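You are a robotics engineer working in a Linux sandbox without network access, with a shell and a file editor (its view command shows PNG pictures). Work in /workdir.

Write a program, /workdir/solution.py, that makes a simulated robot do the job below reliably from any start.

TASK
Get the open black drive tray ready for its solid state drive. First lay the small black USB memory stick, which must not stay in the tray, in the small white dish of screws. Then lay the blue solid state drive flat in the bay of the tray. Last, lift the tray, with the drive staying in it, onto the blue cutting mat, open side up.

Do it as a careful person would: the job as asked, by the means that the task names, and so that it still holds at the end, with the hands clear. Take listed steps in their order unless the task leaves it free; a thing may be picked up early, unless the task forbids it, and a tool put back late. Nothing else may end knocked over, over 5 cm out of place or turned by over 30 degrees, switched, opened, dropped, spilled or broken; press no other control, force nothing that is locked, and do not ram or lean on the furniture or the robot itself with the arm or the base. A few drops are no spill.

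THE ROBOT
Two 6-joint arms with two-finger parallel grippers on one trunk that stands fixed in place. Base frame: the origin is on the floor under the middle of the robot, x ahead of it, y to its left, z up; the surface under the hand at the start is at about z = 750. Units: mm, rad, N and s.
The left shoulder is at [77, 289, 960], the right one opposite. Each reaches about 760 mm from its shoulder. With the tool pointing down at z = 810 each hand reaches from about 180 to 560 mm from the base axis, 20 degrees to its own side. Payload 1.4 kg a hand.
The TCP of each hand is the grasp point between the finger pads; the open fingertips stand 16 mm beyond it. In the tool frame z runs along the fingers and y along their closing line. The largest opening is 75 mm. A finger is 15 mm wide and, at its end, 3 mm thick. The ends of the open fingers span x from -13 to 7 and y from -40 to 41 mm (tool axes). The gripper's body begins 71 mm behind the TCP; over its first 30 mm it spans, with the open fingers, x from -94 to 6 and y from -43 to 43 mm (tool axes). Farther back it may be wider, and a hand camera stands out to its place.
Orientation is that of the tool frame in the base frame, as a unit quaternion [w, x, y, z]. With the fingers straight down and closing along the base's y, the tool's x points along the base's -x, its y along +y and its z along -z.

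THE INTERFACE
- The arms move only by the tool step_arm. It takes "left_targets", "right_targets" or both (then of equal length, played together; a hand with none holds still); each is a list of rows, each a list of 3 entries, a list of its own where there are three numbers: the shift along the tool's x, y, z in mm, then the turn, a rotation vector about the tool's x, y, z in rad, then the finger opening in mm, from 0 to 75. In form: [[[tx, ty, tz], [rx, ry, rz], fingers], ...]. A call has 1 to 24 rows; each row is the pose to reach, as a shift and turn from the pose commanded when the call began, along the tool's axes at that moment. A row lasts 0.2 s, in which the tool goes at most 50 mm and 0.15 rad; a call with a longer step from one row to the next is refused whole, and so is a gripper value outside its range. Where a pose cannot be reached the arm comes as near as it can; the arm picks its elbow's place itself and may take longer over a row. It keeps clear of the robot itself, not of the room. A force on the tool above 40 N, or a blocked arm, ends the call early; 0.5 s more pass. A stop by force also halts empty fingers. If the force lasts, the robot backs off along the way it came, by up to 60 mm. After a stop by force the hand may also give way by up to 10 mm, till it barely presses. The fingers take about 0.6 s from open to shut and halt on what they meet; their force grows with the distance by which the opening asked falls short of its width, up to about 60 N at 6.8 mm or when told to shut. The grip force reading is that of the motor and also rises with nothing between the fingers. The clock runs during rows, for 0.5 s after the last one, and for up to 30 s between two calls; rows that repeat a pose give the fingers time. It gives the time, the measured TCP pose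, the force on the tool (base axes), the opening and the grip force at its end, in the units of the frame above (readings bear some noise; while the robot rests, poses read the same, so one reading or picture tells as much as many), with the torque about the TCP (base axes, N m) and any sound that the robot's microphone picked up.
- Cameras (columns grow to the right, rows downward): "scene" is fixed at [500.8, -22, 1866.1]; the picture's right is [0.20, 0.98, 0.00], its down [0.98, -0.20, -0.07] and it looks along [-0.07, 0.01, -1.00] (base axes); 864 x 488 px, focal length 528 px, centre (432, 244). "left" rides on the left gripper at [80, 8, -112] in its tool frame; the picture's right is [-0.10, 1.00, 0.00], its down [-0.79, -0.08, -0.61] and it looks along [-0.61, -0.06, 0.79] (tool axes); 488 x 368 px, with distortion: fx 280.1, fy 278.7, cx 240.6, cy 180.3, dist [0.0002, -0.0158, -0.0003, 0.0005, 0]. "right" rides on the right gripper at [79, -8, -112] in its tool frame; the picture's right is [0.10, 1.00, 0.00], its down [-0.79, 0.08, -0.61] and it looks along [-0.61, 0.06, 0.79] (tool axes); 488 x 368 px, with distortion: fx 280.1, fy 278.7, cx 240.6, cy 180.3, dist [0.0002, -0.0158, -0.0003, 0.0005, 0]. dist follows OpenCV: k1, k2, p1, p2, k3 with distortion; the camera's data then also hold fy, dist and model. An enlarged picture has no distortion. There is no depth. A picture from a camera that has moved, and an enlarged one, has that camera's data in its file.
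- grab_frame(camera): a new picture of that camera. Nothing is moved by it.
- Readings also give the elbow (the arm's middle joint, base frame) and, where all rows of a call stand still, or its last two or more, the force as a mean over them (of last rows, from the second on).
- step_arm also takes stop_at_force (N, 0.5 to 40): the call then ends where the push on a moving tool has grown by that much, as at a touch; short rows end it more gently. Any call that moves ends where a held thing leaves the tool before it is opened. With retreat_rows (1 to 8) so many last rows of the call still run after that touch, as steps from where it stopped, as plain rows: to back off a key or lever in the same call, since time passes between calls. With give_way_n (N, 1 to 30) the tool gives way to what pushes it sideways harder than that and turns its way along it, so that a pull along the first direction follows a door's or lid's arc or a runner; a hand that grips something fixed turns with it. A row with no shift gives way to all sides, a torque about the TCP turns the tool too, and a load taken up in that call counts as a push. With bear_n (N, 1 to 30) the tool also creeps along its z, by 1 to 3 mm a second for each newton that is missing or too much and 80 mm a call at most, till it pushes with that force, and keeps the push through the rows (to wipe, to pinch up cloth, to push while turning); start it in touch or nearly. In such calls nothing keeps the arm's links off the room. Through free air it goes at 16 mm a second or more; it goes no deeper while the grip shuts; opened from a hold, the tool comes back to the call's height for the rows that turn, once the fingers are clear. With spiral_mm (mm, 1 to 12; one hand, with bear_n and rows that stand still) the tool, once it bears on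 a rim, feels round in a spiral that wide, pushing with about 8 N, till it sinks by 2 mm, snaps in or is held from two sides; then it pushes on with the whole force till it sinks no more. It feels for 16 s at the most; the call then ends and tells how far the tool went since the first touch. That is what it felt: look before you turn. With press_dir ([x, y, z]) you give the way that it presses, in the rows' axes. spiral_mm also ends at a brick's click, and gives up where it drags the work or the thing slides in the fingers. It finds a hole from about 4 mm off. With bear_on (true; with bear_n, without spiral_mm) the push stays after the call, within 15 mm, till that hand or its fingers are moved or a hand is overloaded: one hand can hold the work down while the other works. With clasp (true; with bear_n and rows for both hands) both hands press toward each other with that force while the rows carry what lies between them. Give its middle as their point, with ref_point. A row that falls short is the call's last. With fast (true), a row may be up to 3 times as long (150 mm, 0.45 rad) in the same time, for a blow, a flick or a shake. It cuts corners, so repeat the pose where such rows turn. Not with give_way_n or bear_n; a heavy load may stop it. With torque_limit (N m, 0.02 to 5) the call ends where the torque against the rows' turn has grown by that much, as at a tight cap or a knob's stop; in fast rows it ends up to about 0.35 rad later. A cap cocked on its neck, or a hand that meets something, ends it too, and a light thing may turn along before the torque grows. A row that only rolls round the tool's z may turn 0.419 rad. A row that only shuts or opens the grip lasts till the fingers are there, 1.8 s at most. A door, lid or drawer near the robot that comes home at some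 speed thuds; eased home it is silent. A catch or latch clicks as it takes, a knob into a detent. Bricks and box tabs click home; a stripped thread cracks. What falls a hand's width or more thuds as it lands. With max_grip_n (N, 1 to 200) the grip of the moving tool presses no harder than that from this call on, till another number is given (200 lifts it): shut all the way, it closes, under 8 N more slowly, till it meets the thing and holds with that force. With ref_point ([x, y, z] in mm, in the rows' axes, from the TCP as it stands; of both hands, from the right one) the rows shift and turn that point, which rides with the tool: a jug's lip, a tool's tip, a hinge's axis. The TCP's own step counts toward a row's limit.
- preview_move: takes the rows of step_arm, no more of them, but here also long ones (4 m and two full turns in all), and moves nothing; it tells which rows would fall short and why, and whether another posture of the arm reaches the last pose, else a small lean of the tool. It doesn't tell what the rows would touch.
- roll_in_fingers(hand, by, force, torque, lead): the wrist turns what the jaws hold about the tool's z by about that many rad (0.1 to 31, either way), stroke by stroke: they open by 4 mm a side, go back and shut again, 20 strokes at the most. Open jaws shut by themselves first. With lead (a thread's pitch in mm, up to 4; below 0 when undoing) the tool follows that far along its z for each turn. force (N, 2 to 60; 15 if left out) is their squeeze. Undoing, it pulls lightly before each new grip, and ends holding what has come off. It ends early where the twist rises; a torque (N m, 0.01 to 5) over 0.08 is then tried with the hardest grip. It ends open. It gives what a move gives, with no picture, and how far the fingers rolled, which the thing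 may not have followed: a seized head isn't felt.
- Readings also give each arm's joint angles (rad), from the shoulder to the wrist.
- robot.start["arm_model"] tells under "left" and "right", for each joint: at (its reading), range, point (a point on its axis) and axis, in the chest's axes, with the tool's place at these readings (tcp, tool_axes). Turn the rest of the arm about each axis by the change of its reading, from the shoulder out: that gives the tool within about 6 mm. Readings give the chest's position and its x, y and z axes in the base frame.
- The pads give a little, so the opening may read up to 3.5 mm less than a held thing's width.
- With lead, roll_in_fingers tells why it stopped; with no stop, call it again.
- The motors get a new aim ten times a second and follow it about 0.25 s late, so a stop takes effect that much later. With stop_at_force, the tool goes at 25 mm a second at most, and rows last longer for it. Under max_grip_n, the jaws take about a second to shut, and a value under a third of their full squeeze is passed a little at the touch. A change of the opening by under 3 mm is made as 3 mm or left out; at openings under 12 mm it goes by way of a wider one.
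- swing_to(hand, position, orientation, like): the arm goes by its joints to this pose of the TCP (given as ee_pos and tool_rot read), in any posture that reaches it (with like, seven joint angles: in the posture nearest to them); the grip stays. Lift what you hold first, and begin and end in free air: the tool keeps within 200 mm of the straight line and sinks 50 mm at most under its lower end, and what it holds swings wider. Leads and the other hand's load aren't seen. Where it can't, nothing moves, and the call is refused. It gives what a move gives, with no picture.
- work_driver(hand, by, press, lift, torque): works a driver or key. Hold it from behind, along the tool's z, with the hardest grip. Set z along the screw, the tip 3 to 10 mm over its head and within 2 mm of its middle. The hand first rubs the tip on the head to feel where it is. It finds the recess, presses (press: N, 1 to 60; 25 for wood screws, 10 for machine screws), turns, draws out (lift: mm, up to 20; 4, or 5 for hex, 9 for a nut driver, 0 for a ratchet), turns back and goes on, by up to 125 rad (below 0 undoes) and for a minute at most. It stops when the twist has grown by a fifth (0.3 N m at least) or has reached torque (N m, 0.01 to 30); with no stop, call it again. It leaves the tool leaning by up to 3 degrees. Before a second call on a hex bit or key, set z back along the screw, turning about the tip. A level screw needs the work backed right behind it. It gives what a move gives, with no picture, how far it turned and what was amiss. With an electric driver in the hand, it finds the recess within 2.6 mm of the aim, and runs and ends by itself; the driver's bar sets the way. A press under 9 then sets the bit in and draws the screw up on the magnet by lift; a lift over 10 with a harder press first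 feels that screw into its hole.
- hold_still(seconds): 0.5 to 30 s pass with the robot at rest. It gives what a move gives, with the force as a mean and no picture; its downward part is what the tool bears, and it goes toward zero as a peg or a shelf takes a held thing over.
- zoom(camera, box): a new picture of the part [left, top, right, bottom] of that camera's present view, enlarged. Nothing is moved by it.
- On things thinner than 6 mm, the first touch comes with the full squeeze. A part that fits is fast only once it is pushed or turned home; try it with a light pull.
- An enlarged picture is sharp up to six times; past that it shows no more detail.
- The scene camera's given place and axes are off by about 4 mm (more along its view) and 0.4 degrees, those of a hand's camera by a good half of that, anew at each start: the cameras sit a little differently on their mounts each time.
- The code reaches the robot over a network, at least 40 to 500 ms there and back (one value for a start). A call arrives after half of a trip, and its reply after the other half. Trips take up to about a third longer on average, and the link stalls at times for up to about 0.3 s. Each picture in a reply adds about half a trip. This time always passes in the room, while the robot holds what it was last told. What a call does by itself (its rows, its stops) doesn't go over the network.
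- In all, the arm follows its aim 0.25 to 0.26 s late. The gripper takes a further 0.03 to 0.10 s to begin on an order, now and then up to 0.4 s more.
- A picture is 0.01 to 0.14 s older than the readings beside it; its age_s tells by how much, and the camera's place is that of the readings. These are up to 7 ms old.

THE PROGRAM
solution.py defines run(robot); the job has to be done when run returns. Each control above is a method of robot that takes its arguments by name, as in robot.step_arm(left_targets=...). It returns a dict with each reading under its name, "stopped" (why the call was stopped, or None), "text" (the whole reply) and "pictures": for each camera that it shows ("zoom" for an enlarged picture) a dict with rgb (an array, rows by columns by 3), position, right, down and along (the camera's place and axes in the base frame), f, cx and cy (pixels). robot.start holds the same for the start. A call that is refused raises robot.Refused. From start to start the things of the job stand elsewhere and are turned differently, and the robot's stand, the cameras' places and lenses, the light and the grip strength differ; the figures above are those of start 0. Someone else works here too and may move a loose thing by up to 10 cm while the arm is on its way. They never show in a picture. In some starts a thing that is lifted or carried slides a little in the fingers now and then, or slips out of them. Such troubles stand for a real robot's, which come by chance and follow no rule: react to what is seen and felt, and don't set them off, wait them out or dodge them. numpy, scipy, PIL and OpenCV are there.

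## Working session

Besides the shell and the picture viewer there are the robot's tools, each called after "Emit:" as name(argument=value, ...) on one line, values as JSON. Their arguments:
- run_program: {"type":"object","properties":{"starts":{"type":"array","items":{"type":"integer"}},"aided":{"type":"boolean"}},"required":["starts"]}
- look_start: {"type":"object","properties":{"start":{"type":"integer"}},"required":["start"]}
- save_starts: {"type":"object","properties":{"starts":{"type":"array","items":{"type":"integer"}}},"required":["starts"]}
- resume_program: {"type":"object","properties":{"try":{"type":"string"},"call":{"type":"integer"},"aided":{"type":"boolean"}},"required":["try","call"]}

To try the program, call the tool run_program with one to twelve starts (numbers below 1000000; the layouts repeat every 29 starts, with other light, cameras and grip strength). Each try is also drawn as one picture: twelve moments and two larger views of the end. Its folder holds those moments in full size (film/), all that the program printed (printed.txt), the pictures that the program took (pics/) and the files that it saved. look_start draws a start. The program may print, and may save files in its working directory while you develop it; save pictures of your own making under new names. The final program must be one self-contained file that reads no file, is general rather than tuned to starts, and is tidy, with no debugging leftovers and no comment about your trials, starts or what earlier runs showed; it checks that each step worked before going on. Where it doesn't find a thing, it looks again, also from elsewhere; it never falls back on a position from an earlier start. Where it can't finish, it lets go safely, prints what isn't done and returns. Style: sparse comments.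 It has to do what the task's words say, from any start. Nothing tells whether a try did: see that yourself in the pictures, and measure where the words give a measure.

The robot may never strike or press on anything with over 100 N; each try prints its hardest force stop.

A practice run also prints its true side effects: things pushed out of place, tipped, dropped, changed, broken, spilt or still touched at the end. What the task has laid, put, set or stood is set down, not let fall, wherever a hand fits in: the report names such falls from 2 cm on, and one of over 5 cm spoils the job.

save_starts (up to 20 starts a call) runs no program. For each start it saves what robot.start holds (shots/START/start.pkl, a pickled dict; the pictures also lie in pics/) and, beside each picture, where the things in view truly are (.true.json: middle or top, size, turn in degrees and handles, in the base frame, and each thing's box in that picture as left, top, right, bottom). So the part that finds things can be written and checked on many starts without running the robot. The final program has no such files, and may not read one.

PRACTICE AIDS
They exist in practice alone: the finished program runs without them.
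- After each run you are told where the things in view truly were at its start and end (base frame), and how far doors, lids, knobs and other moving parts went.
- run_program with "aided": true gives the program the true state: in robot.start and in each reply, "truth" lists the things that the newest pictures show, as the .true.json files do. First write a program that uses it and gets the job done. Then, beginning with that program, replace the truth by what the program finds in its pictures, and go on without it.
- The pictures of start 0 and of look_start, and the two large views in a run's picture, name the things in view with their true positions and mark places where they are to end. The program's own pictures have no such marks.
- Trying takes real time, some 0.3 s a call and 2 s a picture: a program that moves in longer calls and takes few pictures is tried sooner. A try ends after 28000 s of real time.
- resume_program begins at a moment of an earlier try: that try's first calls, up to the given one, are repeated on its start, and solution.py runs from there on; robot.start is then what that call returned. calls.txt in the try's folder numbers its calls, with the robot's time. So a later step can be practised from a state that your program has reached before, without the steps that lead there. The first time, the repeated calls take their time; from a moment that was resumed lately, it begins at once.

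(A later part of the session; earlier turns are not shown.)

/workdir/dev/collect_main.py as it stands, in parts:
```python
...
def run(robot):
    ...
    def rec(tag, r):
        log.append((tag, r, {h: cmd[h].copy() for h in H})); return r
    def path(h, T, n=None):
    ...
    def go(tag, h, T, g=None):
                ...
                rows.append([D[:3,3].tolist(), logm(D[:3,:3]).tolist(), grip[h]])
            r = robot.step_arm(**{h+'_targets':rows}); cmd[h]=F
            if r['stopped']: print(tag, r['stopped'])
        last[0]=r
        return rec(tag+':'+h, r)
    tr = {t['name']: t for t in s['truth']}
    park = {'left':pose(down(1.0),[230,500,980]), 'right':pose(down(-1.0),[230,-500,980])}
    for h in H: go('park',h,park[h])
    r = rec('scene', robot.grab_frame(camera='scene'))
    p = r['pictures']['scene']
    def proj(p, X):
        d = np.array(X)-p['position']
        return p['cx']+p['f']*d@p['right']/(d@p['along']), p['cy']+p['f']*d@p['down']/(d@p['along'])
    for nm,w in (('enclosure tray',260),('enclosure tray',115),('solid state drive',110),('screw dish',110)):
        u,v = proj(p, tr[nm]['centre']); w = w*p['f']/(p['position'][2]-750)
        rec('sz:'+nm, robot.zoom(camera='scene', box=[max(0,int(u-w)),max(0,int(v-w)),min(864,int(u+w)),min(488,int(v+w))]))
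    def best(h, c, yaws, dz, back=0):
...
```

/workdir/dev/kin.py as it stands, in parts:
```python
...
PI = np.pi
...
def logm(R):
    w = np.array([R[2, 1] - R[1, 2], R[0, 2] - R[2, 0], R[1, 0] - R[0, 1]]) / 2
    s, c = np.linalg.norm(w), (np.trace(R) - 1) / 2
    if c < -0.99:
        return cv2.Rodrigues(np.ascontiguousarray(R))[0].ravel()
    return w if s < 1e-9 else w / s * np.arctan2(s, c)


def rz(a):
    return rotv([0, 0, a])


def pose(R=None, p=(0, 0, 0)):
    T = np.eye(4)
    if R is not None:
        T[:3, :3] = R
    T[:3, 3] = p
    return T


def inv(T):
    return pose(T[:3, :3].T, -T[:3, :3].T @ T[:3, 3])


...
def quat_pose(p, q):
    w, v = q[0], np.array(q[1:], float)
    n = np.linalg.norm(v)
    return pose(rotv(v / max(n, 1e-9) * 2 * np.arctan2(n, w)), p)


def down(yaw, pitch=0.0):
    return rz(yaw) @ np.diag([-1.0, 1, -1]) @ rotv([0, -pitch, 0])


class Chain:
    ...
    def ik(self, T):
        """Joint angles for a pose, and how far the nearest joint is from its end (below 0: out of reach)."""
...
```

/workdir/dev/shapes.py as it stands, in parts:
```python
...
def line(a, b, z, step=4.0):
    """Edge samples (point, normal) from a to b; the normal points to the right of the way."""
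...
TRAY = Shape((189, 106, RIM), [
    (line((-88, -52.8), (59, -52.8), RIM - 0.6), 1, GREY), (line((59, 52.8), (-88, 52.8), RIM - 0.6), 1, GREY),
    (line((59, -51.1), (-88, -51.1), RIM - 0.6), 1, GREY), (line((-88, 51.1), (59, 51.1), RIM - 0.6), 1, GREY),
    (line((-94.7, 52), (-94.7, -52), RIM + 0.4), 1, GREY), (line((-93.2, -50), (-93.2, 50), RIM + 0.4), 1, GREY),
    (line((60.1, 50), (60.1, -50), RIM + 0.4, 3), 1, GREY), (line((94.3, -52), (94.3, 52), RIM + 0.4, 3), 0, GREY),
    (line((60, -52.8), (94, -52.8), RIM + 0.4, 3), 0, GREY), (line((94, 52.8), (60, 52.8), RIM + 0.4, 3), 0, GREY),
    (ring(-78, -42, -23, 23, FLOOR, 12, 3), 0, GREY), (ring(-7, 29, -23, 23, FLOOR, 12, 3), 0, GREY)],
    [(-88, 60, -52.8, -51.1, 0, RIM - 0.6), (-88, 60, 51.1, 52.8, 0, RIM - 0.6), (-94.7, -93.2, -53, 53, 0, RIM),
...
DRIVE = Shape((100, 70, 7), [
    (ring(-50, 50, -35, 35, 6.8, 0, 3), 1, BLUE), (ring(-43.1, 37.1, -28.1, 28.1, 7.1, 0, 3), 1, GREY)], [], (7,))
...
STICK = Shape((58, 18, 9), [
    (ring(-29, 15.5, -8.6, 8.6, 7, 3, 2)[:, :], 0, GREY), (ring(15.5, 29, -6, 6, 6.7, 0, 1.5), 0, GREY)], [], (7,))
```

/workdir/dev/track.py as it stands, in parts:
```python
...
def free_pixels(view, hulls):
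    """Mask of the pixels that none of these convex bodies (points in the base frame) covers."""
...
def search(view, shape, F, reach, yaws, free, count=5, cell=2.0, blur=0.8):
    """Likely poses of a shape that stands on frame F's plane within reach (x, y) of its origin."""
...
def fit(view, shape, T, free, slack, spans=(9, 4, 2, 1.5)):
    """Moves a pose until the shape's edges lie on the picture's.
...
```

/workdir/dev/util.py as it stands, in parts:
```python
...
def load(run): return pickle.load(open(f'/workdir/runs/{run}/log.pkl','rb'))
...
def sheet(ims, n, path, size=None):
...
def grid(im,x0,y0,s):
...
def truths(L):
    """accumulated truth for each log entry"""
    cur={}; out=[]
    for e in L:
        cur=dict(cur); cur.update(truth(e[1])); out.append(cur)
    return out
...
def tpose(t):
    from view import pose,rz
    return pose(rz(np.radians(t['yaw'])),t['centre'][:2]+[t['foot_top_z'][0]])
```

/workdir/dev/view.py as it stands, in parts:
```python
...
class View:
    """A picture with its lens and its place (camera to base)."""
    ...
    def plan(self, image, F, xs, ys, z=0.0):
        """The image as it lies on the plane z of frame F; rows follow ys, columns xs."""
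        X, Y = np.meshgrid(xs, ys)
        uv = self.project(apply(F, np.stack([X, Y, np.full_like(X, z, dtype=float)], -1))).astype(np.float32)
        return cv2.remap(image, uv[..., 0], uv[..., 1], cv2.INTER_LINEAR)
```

```bash
cd /workdir; sed -i 's/RIM - 0.6/RIM - 0.9/g; s/RIM + 0.4/RIM + 0.6/g; s/-23, 23, FLOOR/-22.8, 23.3, FLOOR/g' dev/shapes.py; cat > dev/t5.py <<'E'
import sys,time; sys.path.insert(0,'/workdir/dev')
from util import *
from track import *
res=pickle.load(open('dev/fits.pkl','rb'))
ims=[]; acc=[]
for s,tag,nm,v,free,T,q in res:
    if nm!='enclosure tray': continue
    G=T@pose(rz(PI/2),(-20.2,0,5))
    im=v.plan(v.rgb,G,np.arange(-40,40,.333),np.arange(-20,20,.333)[::-1],8)
    ims.append(im); 
    if q>0.6 and tag.startswith('sz'): acc.append(v.plan(v.rgb,G,np.arange(-40,40,.1),np.arange(-20,20,.1),9)/im.mean()*90)
    c=search(v,STICK,T@pose(None,(-16,0,5)),(66,42),np.arange(0,2*PI,.1),free,count=5,cell=1.0)
    fs=[fit(v,STICK,X,free,(4,4,.5,.01,.01,.1),spans=(3,2,1.5)) for X in c]
    k=int(np.argmax([f[1] for f in fs])); E=inv(G)@fs[k][0]
    print(s,tag[:12],k,np.array([f[1] for f in fs]),E[:3,3].round(1),np.degrees(logm(E[:3,:3]))[2].round(1))
sheet(ims,6,'dev/a.png')
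a=cv2.imread('dev/a.png'); b=grid(np.clip(np.mean(acc,0),0,255).astype(np.uint8),-40,-20,10)[:,:,::-1]
cv2.imwrite('dev/a.png',np.vstack([a,np.pad(b,((0,0),(0,a.shape[1]-b.shape[1]),(0,0)))]))
E
python3 dev/t5.py
```

```text
1 sz:enclosure 0 [0.8  0.7  0.6  0.65 0.57] [ 0.3 -0.2 -0. ] 1.0
1 sz:enclosure 0 [0.75 0.52 0.62 0.59 0.43] [-0.  -0.4 -0. ] 1.0
1 zoom:bay:lef 0 [0.76 0.64 0.39 0.63 0.6 ] [ 0.  -1.1  0. ] 2.2
1 zoom:bay:lef 0 [0.71 0.62 0.41 0.61 0.47] [-0.  -1.   0.1] 2.4
1 zoom:stick:r 0 [0.8  0.6  0.61 0.56 0.64] [-0.5 -0.4 -0. ] 0.9
1 zoom:stick:r 0 [0.76 0.56 0.66 0.51 0.56] [-0.5 -0.4 -0.1] 1.0
2 sz:enclosure 4 [0.74 0.67 0.78 0.76 0.87] [ 0.5  0.5 -0. ] -1.8
2 sz:enclosure 0 [0.8  0.58 0.49 0.56 0.58] [-0.  -0.9 -0. ] 1.7
2 zoom:bay:lef 0 [0.79 0.64 0.65 0.54 0.6 ] [ 0.  -0.7  0. ] 1.9
2 zoom:bay:lef 0 [0.77 0.56 0.53 0.53 0.49] [ 0.  -0.6  0. ] 1.8
2 zoom:stick:r 0 [0.8  0.7  0.63 0.64 0.6 ] [ 0.8 -0.6 -0.1] 1.2
2 zoom:stick:r 0 [0.78 0.62 0.47 0.58 0.54] [ 0.4 -0.3  0.1] 0.8
3 sz:enclosure 0 [0.78 0.7  0.71 0.61 0.59] [ 0.1 -0.1 -0. ] 0.3
3 sz:enclosure 0 [0.85 0.55 0.7  0.53 0.65] [ 0.   0.8 -0. ] -1.2
3 zoom:bay:lef 0 [0.69 0.6  0.51 0.6  0.55] [ 0.2 -1.9 -0. ] 4.8
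3 zoom:bay:lef 0 [0.73 0.57 0.55 0.48 0.53] [0.  0.1 0. ] 0.1
3 zoom:stick:r 0 [0.72 0.53 0.5  0.55 0.59] [ 0.  -0.5 -0. ] 1.5
3 zoom:stick:r 0 [0.71 0.51 0.41 0.45 0.61] [0.2 0.3 0. ] -0.4
4 sz:enclosure 1 [0.72 0.73 0.65 0.69 0.6 ] [ 0.3 -2.9  0. ] 7.4
4 sz:enclosure 0 [0.76 0.52 0.46 0.63 0.46] [-0.  -0.4 -0. ] 1.1
4 zoom:bay:lef 0 [0.76 0.56 0.6  0.65 0.61] [ 0.  -0.9  0. ] 1.5
4 zoom:bay:lef 0 [0.76 0.55 0.63 0.57 0.49] [ 0.   0.5 -0.1] -1.4
4 zoom:stick:r 0 [0.83 0.56 0.65 0.64 0.66] [-0.2 -0.6  0. ] 0.9
4 zoom:stick:r 0 [0.78 0.62 0.67 0.55 0.53] [-0.3 -0.8  0. ] 0.6
5 sz:enclosure 0 [0.78 0.73 0.61 0.71 0.61] [ 0.4 -0.6 -0. ] 1.7
5 sz:enclosure 0 [0.8  0.66 0.62 0.71 0.57] [ 0.1 -0.6 -0. ] 1.4
5 zoom:bay:lef 0 [0.72 0.64 0.65 0.55 0.58] [ 0.  -1.2 -0. ] 2.2
5 zoom:bay:lef 0 [0.73 0.56 0.66 0.6  0.55] [ 0.1 -0.8 -0. ] 2.1
5 zoom:stick:r 0 [0.87 0.65 0.69 0.59 0.63] [0.2 0.7 0. ] -1.0
5 zoom:stick:r 0 [0.79 0.63 0.57 0.62 0.42] [-0.   0.7  0.1] -0.9
6 sz:enclosure 0 [0.84 0.6  0.72 0.65 0.71] [ 0.7  1.  -0. ] -2.6
6 sz:enclosure 0 [0.8  0.58 0.6  0.56 0.58] [ 0.1 -1.1  0. ] 1.8
6 zoom:bay:lef 0 [0.91 0.77 0.65 0.61 0.55] [-0.  -0.7  0. ] 1.1
6 zoom:bay:lef 0 [0.84 0.54 0.68 0.51 0.53] [-0.  -0.4 -0. ] 1.1
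6 zoom:stick:r 0 [0.82 0.71 0.67 0.58 0.55] [-0.6 -0.5  0. ] 0.7
6 zoom:stick:r 0 [0.82 0.71 0.58 0.48 0.58] [-0.6 -0.5  0.1] 0.5
```

View /workdir/dev/a.png

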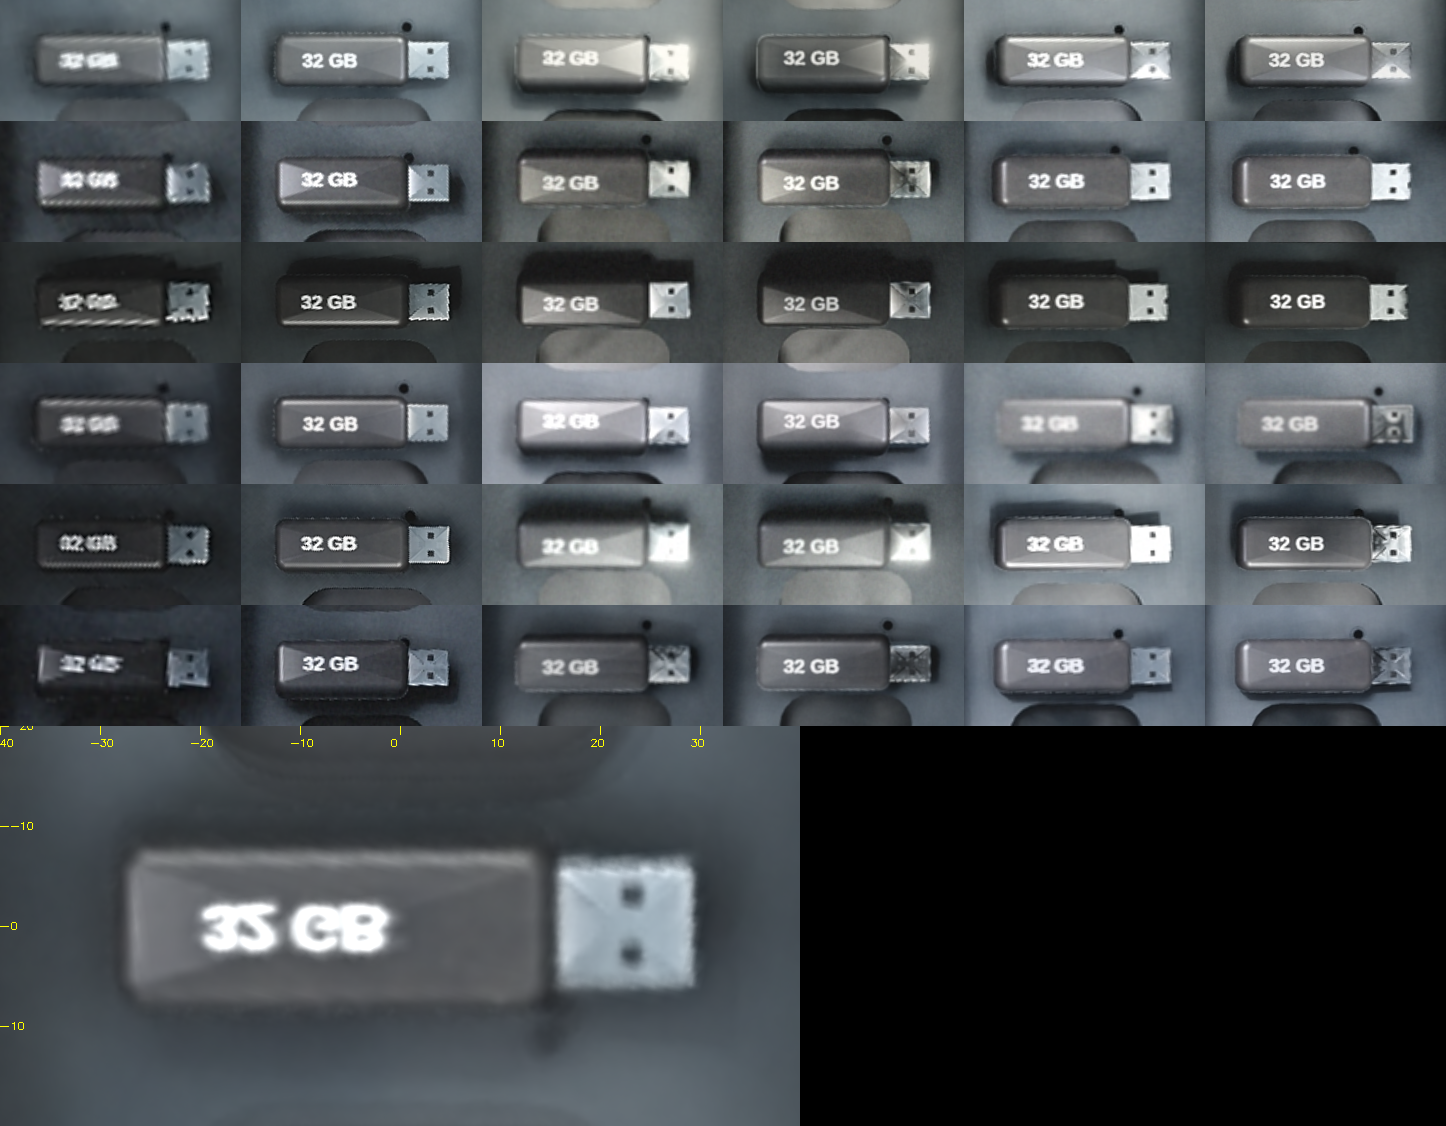

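```bash
cd /workdir; cat > dev/t6.py <<'E'
import sys; sys.path.insert(0,'/workdir/dev')
from util import *
from view import *
nom=pickle.load(open('dev/nom.pkl','rb'))
for s in (1,2,4,6):
    st=pickle.load(open(f'shots/{s}/start.pkl','rb')); L=load(f'004_start{s}')
    for h in ('left','right'):
        c=Chain(st['arm_model'][h],np.array(st['chest position'])); prev=None; rows=[]
        for k,(tag,r,cmd) in enumerate(L):
            if not tag.endswith(':'+h) or h+'_ee_pos' not in r: continue
            qc=c.ik(cmd[h])[0]; qm=c.ik(quat_pose(r[h+'_ee_pos'],r[h+'_tool_rot']))[0]
            if prev is not None: rows.append(np.r_[qc-prev,qc-qm])
            prev=qc
            if s==2 and h=='left' and rows: print(tag.ljust(16),(rows[-1][:6]*1000).round(0),(rows[-1][6:]*1000).round(1))
        R=np.array(rows)*1000
        print(s,h,' | '.join('%5.1f±%.1f %5.1f±%.1f'%(R[R[:,j]>20,6+j].mean(),R[R[:,j]>20,6+j].std(),R[R[:,j]<-20,6+j].mean(),R[R[:,j]<-20,6+j].std()) for j in range(6)))
E
python3 dev/t6.py 2>/dev/null
```

```text
1 left   3.0±0.8  -7.3±1.0 |  10.6±3.6  -9.3±3.5 |   5.0±4.3  -8.8±2.8 |   2.7±3.3  -1.7±4.2 |   nan±nan   nan±nan |   2.4±0.4  -6.4±2.2
1 right   5.7±3.7  18.1±25.4 |  16.8±12.3   8.8±23.3 | -21.8±29.8 -14.4±21.0 |  16.8±9.9   4.9±12.1 |   nan±nan   nan±nan | -35.3±1.3 -23.0±25.0
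mat:left         [ 1444.   949. -1080.  -305.     0.  -114.] [  1.9   4.7  23.7 -17.3   1.2  -4.3]
matshut:left     [0. 0. 0. 0. 0. 0.] [  1.1 -14.4  51.4 -31.8   3.4  -1.6]
matopen:left     [0. 0. 0. 0. 0. 0.] [  0.1 -11.5  46.1 -29.4   3.   -2.5]
ssd_over:left    [-331. -818. 1150.  105.   -0. -313.] [-1.3 -2.6 -2.6  7.4 -3.9 -5.8]
ssd:left         [   0.   56.  134. -190.    0.    0.] [ 0.3 21.6 -7.2 -4.4 -1.6 -2.3]
ssd:left         [  21.  220.   13. -233.    0.   21.] [ 6.1  9.3 -0.5 -4.7 -1.9  3.5]
ssd_up:left      [   0. -187. -265.  452.    0.    0.] [  4.5  -8.4 -14.6  11.   -2.3   1.9]
bay_over:left    [ 407.  364. -565.  201.    0. -431.] [  3.3  -0.8  12.7 -10.1   4.1  -4.4]
bay:left         [ -15.  -23.  197. -175.    0.  -15.] [ -3.7 -21.3  15.1  -7.9   3.4  -7. ]
bay:left         [  51.  179.  -50. -129.    0.   51.] [ -1.   15.1 -15.8  -3.2   6.    1.3]
bay_up:left      [   0.  -49. -332.  381.    0.    0.] [ -0.7 -12.4 -17.8   8.2   4.    1.6]
park:left        [-1578.  -691.   797.  -106.     0.   801.] [-0.7 -6.3  3.4  1.8 -2.6  7.6]
2 left   2.6±2.6  -1.0±0.3 |  10.0±7.8 -10.2±6.4 |   2.2±8.3  -2.4±17.2 |   4.1±8.3  -6.0±5.8 |   nan±nan   nan±nan |   4.1±2.6  -4.9±0.7
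2 right   2.1±0.2  -0.2±2.4 |  22.3±12.6   1.6±10.3 | -29.5±18.2 -64.4±46.8 |  52.0±30.0  21.0±19.5 |   4.8±0.0  -5.0±0.0 |   5.5±0.0  -1.8±3.7
4 left   0.6±1.5  -1.7±2.9 |  12.7±3.4  -8.6±1.8 |   2.1±4.8 -14.1±2.2 |   7.2±2.4   0.9±4.4 |   nan±nan   nan±nan |   5.2±3.9  -6.6±1.6
4 right   2.8±0.3  -5.3±2.5 |  10.3±1.2  -8.4±2.5 |   1.5±2.6  -7.3±3.1 |   6.7±1.3  -3.5±2.3 |   nan±nan   nan±nan |   3.9±0.0  -5.1±2.5
6 left   2.8±1.5  -4.4±4.0 |  12.1±2.7  -9.2±3.6 |   5.3±5.2  -8.3±2.0 |  -0.5±4.0  -4.2±3.6 |   nan±nan   nan±nan |   2.5±1.7  -4.4±4.0
6 right   0.5±2.7  -0.6±4.3 |  12.4±3.1  -8.7±2.0 |   4.4±3.9 -10.6±2.6 |   6.7±3.1  -3.0±1.9 |   nan±nan   nan±nan |   3.5±2.3  -6.6±2.4
```

```bash
cd /workdir; python3 - <<'E'
import sys; sys.path.insert(0,'/workdir/dev')
from util import *
from view import *
for s in (1,2):
    st=pickle.load(open(f'shots/{s}/start.pkl','rb')); L=load(f'004_start{s}')
    base=set(L[0][1].keys()); h='right'
    c=Chain(st['arm_model'][h],np.array(st['chest position']))
    for tag,r,cmd in L:
        if h+'_ee_pos' in r and tag.endswith(h):
            print(s,tag,cmd[h][:3,3].round(0),(np.array(r[h+'_ee_pos'])-cmd[h][:3,3]).round(1),r['time'],c.ik(cmd[h])[0],'%.2f'%c.ik(cmd[h])[1],[(k,r[k]) for k in r if k not in base])
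E
```

```text
1 park:right [ 230. -500.  980.] [-0.1 -0.5 -0.7] 7.1 [-0.89  0.13  1.69  1.32  1.57  0.11] 0.21 [("right joints allow a turn about the tool's z of", [1.92, -2.269])]
1 mat:right [481. -86. 880.] [-3.6 -2.   3.4] 51.4 [0.47 0.59 1.48 0.64 1.57 0.  ] 0.90 [("right joints allow a turn about the tool's z of", [2.094, -2.094])]
1 matshut:right [481. -86. 880.] [-2.3 -1.1  3.9] 54.0 [0.47 0.59 1.48 0.64 1.57 0.  ] 0.90 [('left_mean force', [0.42, -0.21, -1.58]), ('right_mean force', [-3.05, -2.03, -0.11]), ("right joints allow a turn about the tool's z of", [2.094, -2.094])]
1 matopen:right [481. -86. 880.] [-1.8 -1.2  4. ] 57.8 [0.47 0.59 1.48 0.64 1.57 0.  ] 0.90 [('left_mean force', [0.44, -0.46, -1.42]), ('right_mean force', [0.22, -0.24, 0.33]), ("right joints allow a turn about the tool's z of", [2.094, -2.094])]
1 stick_over:right [289.  65. 929.] [ 2.4 -2.8 -4. ] 63.5 [ 1.1   0.54  1.34  1.26  1.57 -2.09] -0.03 [("right joints allow a turn about the tool's z of", [4.189, 0.0])]
1 stick:right [289.  65. 889.] [ 3.2 -0.5  5.9] 64.8 [ 1.1   0.56  1.46  1.11  1.57 -2.09] -0.03 [("right joints allow a turn about the tool's z of", [4.189, 0.0])]
1 stick:right [264.  64. 819.] [6.2 1.8 4.9] 67.7 [ 1.15  0.61  1.68  0.85  1.57 -2.04] 0.02 [("right joints allow a turn about the tool's z of", [4.189, 0.0])]
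1 stick_up:right [264.  64. 929.] [ 4.2 -2.5 -8.4] 70.7 [ 1.15  0.49  1.42  1.24  1.57 -2.04] 0.02 [("right joints allow a turn about the tool's z of", [4.189, 0.0])]
1 dish_over:right [322. -75. 926.] [-2.  -1.  -2.7] 80.0 [0.59 0.34 1.64 1.16 1.57 1.22] 0.37 [("right joints allow a turn about the tool's z of", [0.698, -3.491])]
1 dish:right [326. -78. 866.] [-2.2 -1.   3.1] 81.5 [0.58 0.41 1.79 0.94 1.57 1.21] 0.59 [("right joints allow a turn about the tool's z of", [0.698, -3.491])]
1 dish:right [342. -90. 806.] [-0.8 -0.8  3.1] 84.2 [0.53 0.54 1.85 0.74 1.57 1.15] 0.79 [("right joints allow a turn about the tool's z of", [0.698, -3.316])]
1 dish_up:right [342. -90. 926.] [-5.1 -3.6 -6.8] 87.3 [0.53 0.38 1.59 1.17 1.57 1.15] 0.36 [("right joints allow a turn about the tool's z of", [0.698, -3.316])]
1 park:right [ 230. -500.  980.] [-17.8   0.3  -5.1] 91.4 [-0.89  0.13  1.69  1.32  1.57  0.11] 0.21 [("right joints allow a turn about the tool's z of", [2.094, -2.269])]
2 park:right [ 230. -500.  980.] [-0.3 -1.5 -0.3] 7.6 [-0.89  0.13  1.69  1.32  1.57  0.11] 0.21 [("right joints allow a turn about the tool's z of", [1.92, -2.269])]
2 mat:right [ 519. -157.  880.] [-4.3 -1.4  5.6] 40.7 [ 0.3   0.62  1.43  0.66  1.57 -0.  ] 0.88 [("right joints allow a turn about the tool's z of", [2.094, -2.094])]
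2 matshut:right [ 519. -157.  880.] [-2.2 -0.5  5.5] 42.1 [ 0.3   0.62  1.43  0.66  1.57 -0.  ] 0.88 [('left_mean force', [1.92, 1.93, 0.66]), ('right_mean force', [-2.37, -0.87, 0.21]), ("right joints allow a turn about the tool's z of", [2.094, -2.094])]
2 matopen:right [ 519. -157.  880.] [-1.3 -0.5  5.7] 44.7 [ 0.3   0.62  1.43  0.66  1.57 -0.  ] 0.88 [('left_mean force', [1.64, 1.74, 0.71]), ('right_mean force', [-1.64, -0.27, 0.53]), ("right joints allow a turn about the tool's z of", [2.094, -2.094])]
2 stick_over:right [384.  46. 925.] [ 0.4 -0.3  2.1] 48.3 [0.8  0.9  0.73 1.37 1.67 0.6 ] 0.17 [("right joints allow a turn about the tool's z of", [1.396, -2.793])]
2 stick:right [384.  46. 885.] [ 0.6  0.2 -0.4] 49.5 [0.8  0.88 0.93 1.19 1.67 0.6 ] 0.35 [("right joints allow a turn about the tool's z of", [1.396, -2.793])]
2 stick:right [408.  51. 819.] [-3.   0.   2.9] 50.9 [0.77 1.02 0.92 1.05 1.67 0.57] 0.38 [("right joints allow a turn about the tool's z of", [1.396, -2.618])]
2 stick_up:right [408.  51. 929.] [ -2.9  -1.6 -12.6] 53.6 [0.77 1.15 0.24 1.61 1.67 0.57] -0.34 [('right hand out of reach, approached as far as the arm can', 'row 8 (row 8: joint 4 at its end (1 is at the shoulder); short by 8.0 mm and 0.0 rad)'), ("right joints allow a turn about the tool's z of", [1.396, 0.0])]
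2 dish_over:right [ 456. -190.  926.] [ -2.5  -2.5 -12.2] 56.6 [0.23 0.74 1.03 1.38 1.57 0.44] 0.16 [("right joints allow a turn about the tool's z of", [1.571, -2.618])]
2 dish:right [ 460. -191.  866.] [ 0.4 -0.8 -1.4] 57.8 [0.22 0.78 1.2  1.17 1.57 0.43] 0.37 [("right joints allow a turn about the tool's z of", [1.571, -2.618])]
2 dish:right [ 480. -195.  806.] [-5.3 -0.5 -4.2] 59.2 [0.2  0.93 1.18 1.04 1.57 0.41] 0.50 [("right joints allow a turn about the tool's z of", [1.571, -2.443])]
2 dish_up:right [ 480. -195.  926.] [ -3.9  -2.9 -14.7] 61.1 [0.2  0.88 0.78 1.48 1.57 0.41] 0.05 [("right joints allow a turn about the tool's z of", [1.571, -2.443])]
2 park:right [ 230. -500.  980.] [  2.2  -2.5 -10.9] 65.1 [-0.89  0.13  1.69  1.32  1.57  0.11] 0.21 [("right joints allow a turn about the tool's z of", [1.92, -2.269])]
```

```bash
cd /workdir; python3 - <<'E'
s=open('dev/collect_main.py').read()
s=s[:s.index("    r = rec('scene'")]+'''    h='left'
    t=tr['solid state drive']; c=np.array(t['centre']); yaw=np.radians(t['yaw']); yaw=(yaw+PI/2+0.2)%PI-PI/2-0.2
    T=pose(down(yaw,0.15),c+[0,0,50])
    go('over',h,pose(None,[0,0,100])@T); go('near',h,T)
    def shot(): rec('zoom:ssd:left', robot.zoom(camera=h, box=[84,0,404,240]))
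    shot()
    for ax in (2,0,1):
        for k,d in enumerate(list(range(0,9,2))+list(range(6,-9,-2))+list(range(-6,1,2))):
            e=np.zeros(3); e[ax]=d
            go('step%d_%d'%(ax,d),h,pose(None,e)@T)
            if k%2==0: shot()
    for k in range(3):
        rec('wait:left',robot.hold_still(seconds=1))
    shot()
    pickle.dump(log, open('log.pkl','wb'))
'''
open('dev/exp2.py','w').write(s)
E
cat dev/kin.py dev/exp2.py > solution.py
```

```text
(no output)
```

Emit:
run_program(starts=[2], aided=true)

```text
start 2: the program ran to its end; ended at 61 s after 87 calls; force stops 0; side effects: none; picture: runs/005_start2/film.png
truly, at the start (base frame, mm): usb stick middle [408.0, 51.0, 759.0], turned 11.0 degrees; white screw dish top [480.0, -195.0, 751.0], turned 168.0 degrees; solid state drive middle [370.0, 234.0, 753.0], turned -31.0 degrees; black enclosure tray bay top [409.0, 47.0, 755.0], turned -79.0 degrees; enclosure tray middle [412.0, 31.0, 766.0], turned -79.0 degrees; blue cutting mat top [700.0, -100.0, 753.0], turned -90.0 degrees; black enclosure power switch middle [438.0, -60.0, 767.0], turned to -12.0 degrees (shut -12.0, open 12.0); screw dish middle [480.0, -195.0, 756.0], turned 168.0 degrees; hard drive middle [585.0, 325.0, 763.0], turned -86.0 degrees
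truly, at the end (base frame, mm): usb stick middle [408.0, 51.0, 759.0], turned 11.0 degrees; white screw dish top [480.0, -195.0, 751.0], turned 168.0 degrees; solid state drive middle [370.0, 234.0, 753.0], turned -31.0 degrees; black enclosure tray bay top [409.0, 47.0, 755.0], turned -79.0 degrees; enclosure tray middle [412.0, 31.0, 766.0], turned -79.0 degrees; blue cutting mat top [700.0, -100.0, 753.0], turned -90.0 degrees; hard drive middle [585.0, 325.0, 763.0], turned -86.0 degrees; hard drive middle [575.0, 520.0, 763.0], turned -95.0 degrees; screwdriver middle [624.0, -448.0, 757.0], turned -153.0 degrees; square usb plug middle [596.0, -581.0, 756.0], turned 160.0 degrees; screw dish middle [480.0, -195.0, 756.0], turned 168.0 degrees
truly, parts that move: black enclosure power switch turns from -12 (shut) to 12 (open) degrees: -12 at the start, -12 to -12 on the way, -12 at the end
```

```bash
cd /workdir; cat > dev/t7.py <<'E'
import sys; sys.path.insert(0,'/workdir/dev')
from util import *
from track import *
nom=pickle.load(open('dev/nom.pkl','rb'))
s=2;h='left'
st=pickle.load(open(f'shots/{s}/start.pkl','rb')); L=load(os.path.basename(sorted(glob.glob('runs/*_start2'))[-1]))
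c=Chain(st['arm_model'][h],np.array(st['chest position']))
Tt=tpose(truths(L)[3]['solid state drive']); X=None; P0=None
for tag,r,cmd in L[3:]:
    if h+'_ee_pos' in r:
        M=quat_pose(r[h+'_ee_pos'],r[h+'_tool_rot'])
        if P0 is None: P0=cmd[h][:3,3]
        qc=c.ik(cmd[h])[0]; qm=np.array(r[h+'_joint angles'])[c.use]
        print('\n',tag[:9].ljust(9),(M[:3,3]-P0).round(1),((qc-qm)*1000).round(0).astype(int),np.round(r[h+'_ft_force'],0),end='')
    elif r['pictures']:
        v=View(r['pictures']['zoom']); free=free_pixels(v,[])
        X=fit(v,DRIVE,Tt if X is None else X,free,(10,10,10,.2,.2,.2))[0]
        E=inv(Tt)@X; print('  vis',(X[:3,3]-Tt[:3,3]).round(1),np.degrees(logm(E[:3,:3])).round(1),end='')
E
python3 dev/t7.py
```

```text
 near:left [ 2.7 -0.2  4.6] [ 1 11  8 -6 -2 -5] [ 0. -0.  2.]  vis [-3.1  0.8  0.7] [-0.9 -0.7  0.9]
 step2_0:l [ 2.7 -0.1  4.6] [ 1 11  8 -8 -2 -5] [ 0. -1.  1.]  vis [-3.   0.9  0.6] [-0.9 -0.7  0.9]
 step2_2:l [2.7 0.  4.7] [ 1  6  5  0 -2 -5] [-1.  1.  0.]
 step2_4:l [ 1.9 -0.3  4.6] [-1  1  3  3 -2 -5] [ 1. -0. -0.]  vis [-3.1  0.3  1.2] [-0.9 -0.7  0.8]
 step2_6:l [ 0.8 -0.4  5. ] [-1 -3  0  8 -2 -5] [ 2. -1. -1.]
 step2_8:l [-1.2  0.5  5.1] [-1 -8 -3  6 -2 -5] [ 2. -1. -2.]  vis [-3.   0.6  1.4] [-0.9 -0.7  0.8]
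 step2_6:l [-1.1  0.6  4.9] [ 1 -3  0 -1 -2 -5] [ 0. -0. -1.]
 step2_4:l [-0.3  0.5  4.7] [ 1  1  3 -5 -2 -5] [-0. -1.  1.]  vis [-2.9  0.8  1.2] [-0.9 -0.7  0.8]
 step2_2:l [ 1.4 -1.1  4.5] [-4  6  3 -2 -2 -5] [2. 0. 3.]
 step2_0:l [ 1.9 -1.3  3.4] [-2  9  3 -3 -2 -5] [1. 0. 2.]  vis [-3.3 -0.4  1. ] [-0.9 -0.7  0.7]
 step2_-2: [ 0.7 -0.8  1.5] [-2 13 -1 -1 -2 -5] [ 1. -0.  1.]
 step2_-4: [ 0.3 -0.3 -0.5] [-1 10  1 -7 -2 -5] [-0.  0.  0.]  vis [-3.2  0.1  1. ] [-0.9 -0.7  0.8]
 step2_-6: [ 0.9 -0.6 -2.9] [-2  9  2 -4 -2 -5] [0. 0. 3.]
 step2_-8: [ 1.9 -0.5 -5.1] [-1  7  4 -1 -2 -5] [-1.  0.  2.]  vis [-3.1  0.5  0.9] [-0.9 -0.7  0.8]
 step2_-6: [ 1.5 -0.4 -5.2] [-1  2  0  7 -2 -5] [-0. -0.  1.]
 step2_-4: [ 0.2 -0.3 -5.1] [-2 -3 -3  7 -2 -5] [ 0. -0. -1.]  vis [-3.1  0.3  1.2] [-0.9 -0.7  0.8]
 step2_-2: [-1.6 -0.1 -5. ] [-2 -7 -5  8 -2 -5] [ 1.  0. -1.]
 step2_0:l [-3.1  0.2 -4. ] [-2 -8 -8  6 -2 -5] [ 1.  0. -3.]  vis [-3.  -0.1  1.5] [-0.9 -0.7  0.8]
 step0_0:l [-3.1  0.2 -4. ] [-2 -8 -8  8 -2 -5] [ 1. -1. -1.]  vis [-3.  -0.1  1.5] [-0.9 -0.7  0.8]
 step0_2:l [-2.9  0.6 -3.4] [ -3  -2 -13   5  -2  -6] [-1.  0. -3.]
 step0_4:l [-0.5  0.5 -2.4] [ -2   2 -15   8  -3  -8] [-1. -0. -0.]  vis [-2.9  0.6  1.1] [-0.9 -0.7  0.8]
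 step0_6:l [ 3.2  0.  -0.5] [ -3   8 -15   9  -3  -7] [-5.  1. -0.]
 step0_8:l [ 5.7 -0.5  0.9] [ -5  14 -17  12  -3  -8] [-4.  0.  0.]  vis [-3.   1.2  1.1] [-0.9 -0.7  0.9]
 step0_6:l [ 5.7 -0.6  0.9] [-3  8 -8  9 -3 -7] [-1.  1.  1.]
 step0_4:l [ 5.7 -0.3  1. ] [-2  2  2  6 -3 -6] [-0. -1.  1.]  vis [-2.9  1.2  1.3] [-0.9 -0.7  0.9]
 step0_2:l [ 4.7 -0.4  0.4] [-1 -4  8  2 -2 -4] [ 2. -0. -0.]
 step0_0:l [ 0.7 -0.3 -1.3] [-1 -8  6 -1 -2 -3] [ 3. -0. -1.]  vis [-3.   0.2  1.2] [-0.9 -0.7  0.8]
 step0_-2: [-2.2  0.2 -2.6] [ -1 -12   7  -2  -2  -2] [ 4. -1. -1.]
 step0_-4: [-4.   0.5 -3.2] [  0 -15   7  -2  -2   0] [ 3. -1. -2.]  vis [-2.8 -0.1  1.5] [-0.9 -0.7  0.7]
 step0_-6: [-6.2  0.8 -2.6] [  0 -12   7  -4  -2  -1] [ 5. -0. -1.]
 step0_-8: [-8.3  1.3 -2.4] [  1 -11   7  -4  -1   0] [ 4. -1. -0.]  vis [-3.1  0.   1.3] [-0.9 -0.7  0.7]
 step0_-6: [-8.4  1.3 -2.4] [ 0 -7 -3 -2 -2 -1] [ 2.  1. -2.]
 step0_-4: [-7.9  1.1 -2.3] [ -2  -1 -11   2  -2  -2] [-1.  1.  0.]  vis [-3.1 -0.1  1.2] [-0.9 -0.7  0.7]
 step0_-2: [-3.3  0.3 -0.2] [-1  5 -7  5 -2 -4] [-3.  2. -0.]
 step0_0:l [-0.4 -0.7  1. ] [-2  8 -8  8 -2 -5] [-6.  2.  2.]  vis [-3.2  0.2  1. ] [-0.9 -0.7  0.7]
 step1_0:l [-0.3 -0.5  1.1] [-2  9 -8  8 -2 -5] [-4.  0.  0.]  vis [-3.2  0.2  1. ] [-0.9 -0.7  0.7]
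 step1_2:l [-0.1  0.8  1. ] [-5  7 -6  8 -3 -9] [-2.  0. -0.]
 step1_4:l [0.3 2.2 1.1] [ -7   6  -4   7  -4 -11] [-2.  0.  1.]  vis [-2.7  1.   0.9] [-0.9 -0.7  0.9]
 step1_6:l [0.8 3.6 1.2] [ -8   5  -2   7  -5 -11] [ 1. -1.  0.]
 step1_8:l [1.2 6.1 1.2] [ -7   4   0   7  -6 -12] [ 2. -3. -1.]  vis [-2.9  1.4  1.5] [-0.9 -0.7  0.9]
 step1_6:l [1.  5.6 1. ] [-3  4 -2  5 -5 -6] [-4.  1.  1.]
 step1_4:l [1.  5.  0.5] [ 1  5 -4  5 -4 -1] [-3.  1.  1.]  vis [-3.1 -0.1  1. ] [-0.9 -0.7  0.7]
 step1_2:l [0.6 3.1 1.1] [ 2  6 -6  8 -3  0] [-2.  2.  0.]
 step1_0:l [0.2 2.3 1. ] [ 5  9 -8  8 -2  4] [-2.  1.  0.]  vis [-3.2 -0.4  0.9] [-0.9 -0.7  0.7]
 step1_-2: [-0.1  0.   0.9] [ 5  9 -8  6 -1  5] [-2.  1.  0.]
 step1_-4: [-0.3 -2.1  0.1] [ 3  6 -8  7 -1  3] [-4.  1. -2.]  vis [-3.4 -0.6  1. ] [-0.9 -0.7  0.7]
 step1_-6: [ 0.  -4.3  0.3] [ 4  6 -7  7  0  4] [-4.  1.  0.]
 step1_-8: [-0.4 -6.   0.2] [  5   7 -10   8   1   4] [-3.  2.  1.]  vis [-3.7 -0.5  0.9] [-0.9 -0.6  0.6]
 step1_-6: [-0.2 -5.7  0.2] [ 1  6 -7  7  0  0] [-2.  0.  1.]
 step1_-4: [ 0.1 -4.4  0.4] [-2  4 -5  7 -1 -6] [ 1. -0.  1.]  vis [-3.1  1.2  1.2] [-1.  -0.7  0.9]
 step1_-2: [ 0.4 -3.5  0.3] [-3  3 -3  6 -1 -7] [ 1. -1.  0.]
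 step1_0:l [ 0.8 -1.4 -0.1] [ -4   2  -1   6  -2 -10] [ 0. -1. -0.]  vis [-3.   1.1  1.1] [-0.9 -0.7  0.9]
 wait:left [ 0.7 -1.3 -0.1] [ -4   1  -1   6  -2 -10] [ 0. -1.  0.]
 wait:left [ 0.7 -1.3 -0.2] [ -4   1  -1   6  -2 -10] [ 0. -0.  0.]
 wait:left [ 0.7 -1.3 -0.2] [ -4   1  -1   6  -2 -10] [-0. -1.  1.]  vis [-3.   1.1  1.2] [-0.9 -0.7  0.9]
```

```bash
cd /workdir; python3 - <<'E'
import sys; sys.path.insert(0,'/workdir/dev')
from util import *
from view import *
ims=[]
for z in (860,895):
  for s in (0,3,9,26):
    v=View(pickle.load(open(f'shots/{s}/start.pkl','rb'))['pictures']['scene'])
    im=v.plan(v.rgb,pose(),np.arange(-50,350,1.),np.arange(-450,450,2.),z)
    im=(255*(im/255)**0.6).astype(np.uint8)
    for x in range(0,350,50): cv2.line(im,(x+50,0),(x+50,450),(255,255,0) if x%100==0 else (0,255,255),1)
    ims.append(im)
sheet(ims,4,'dev/a.png')
E
```

```text
(no output)
```

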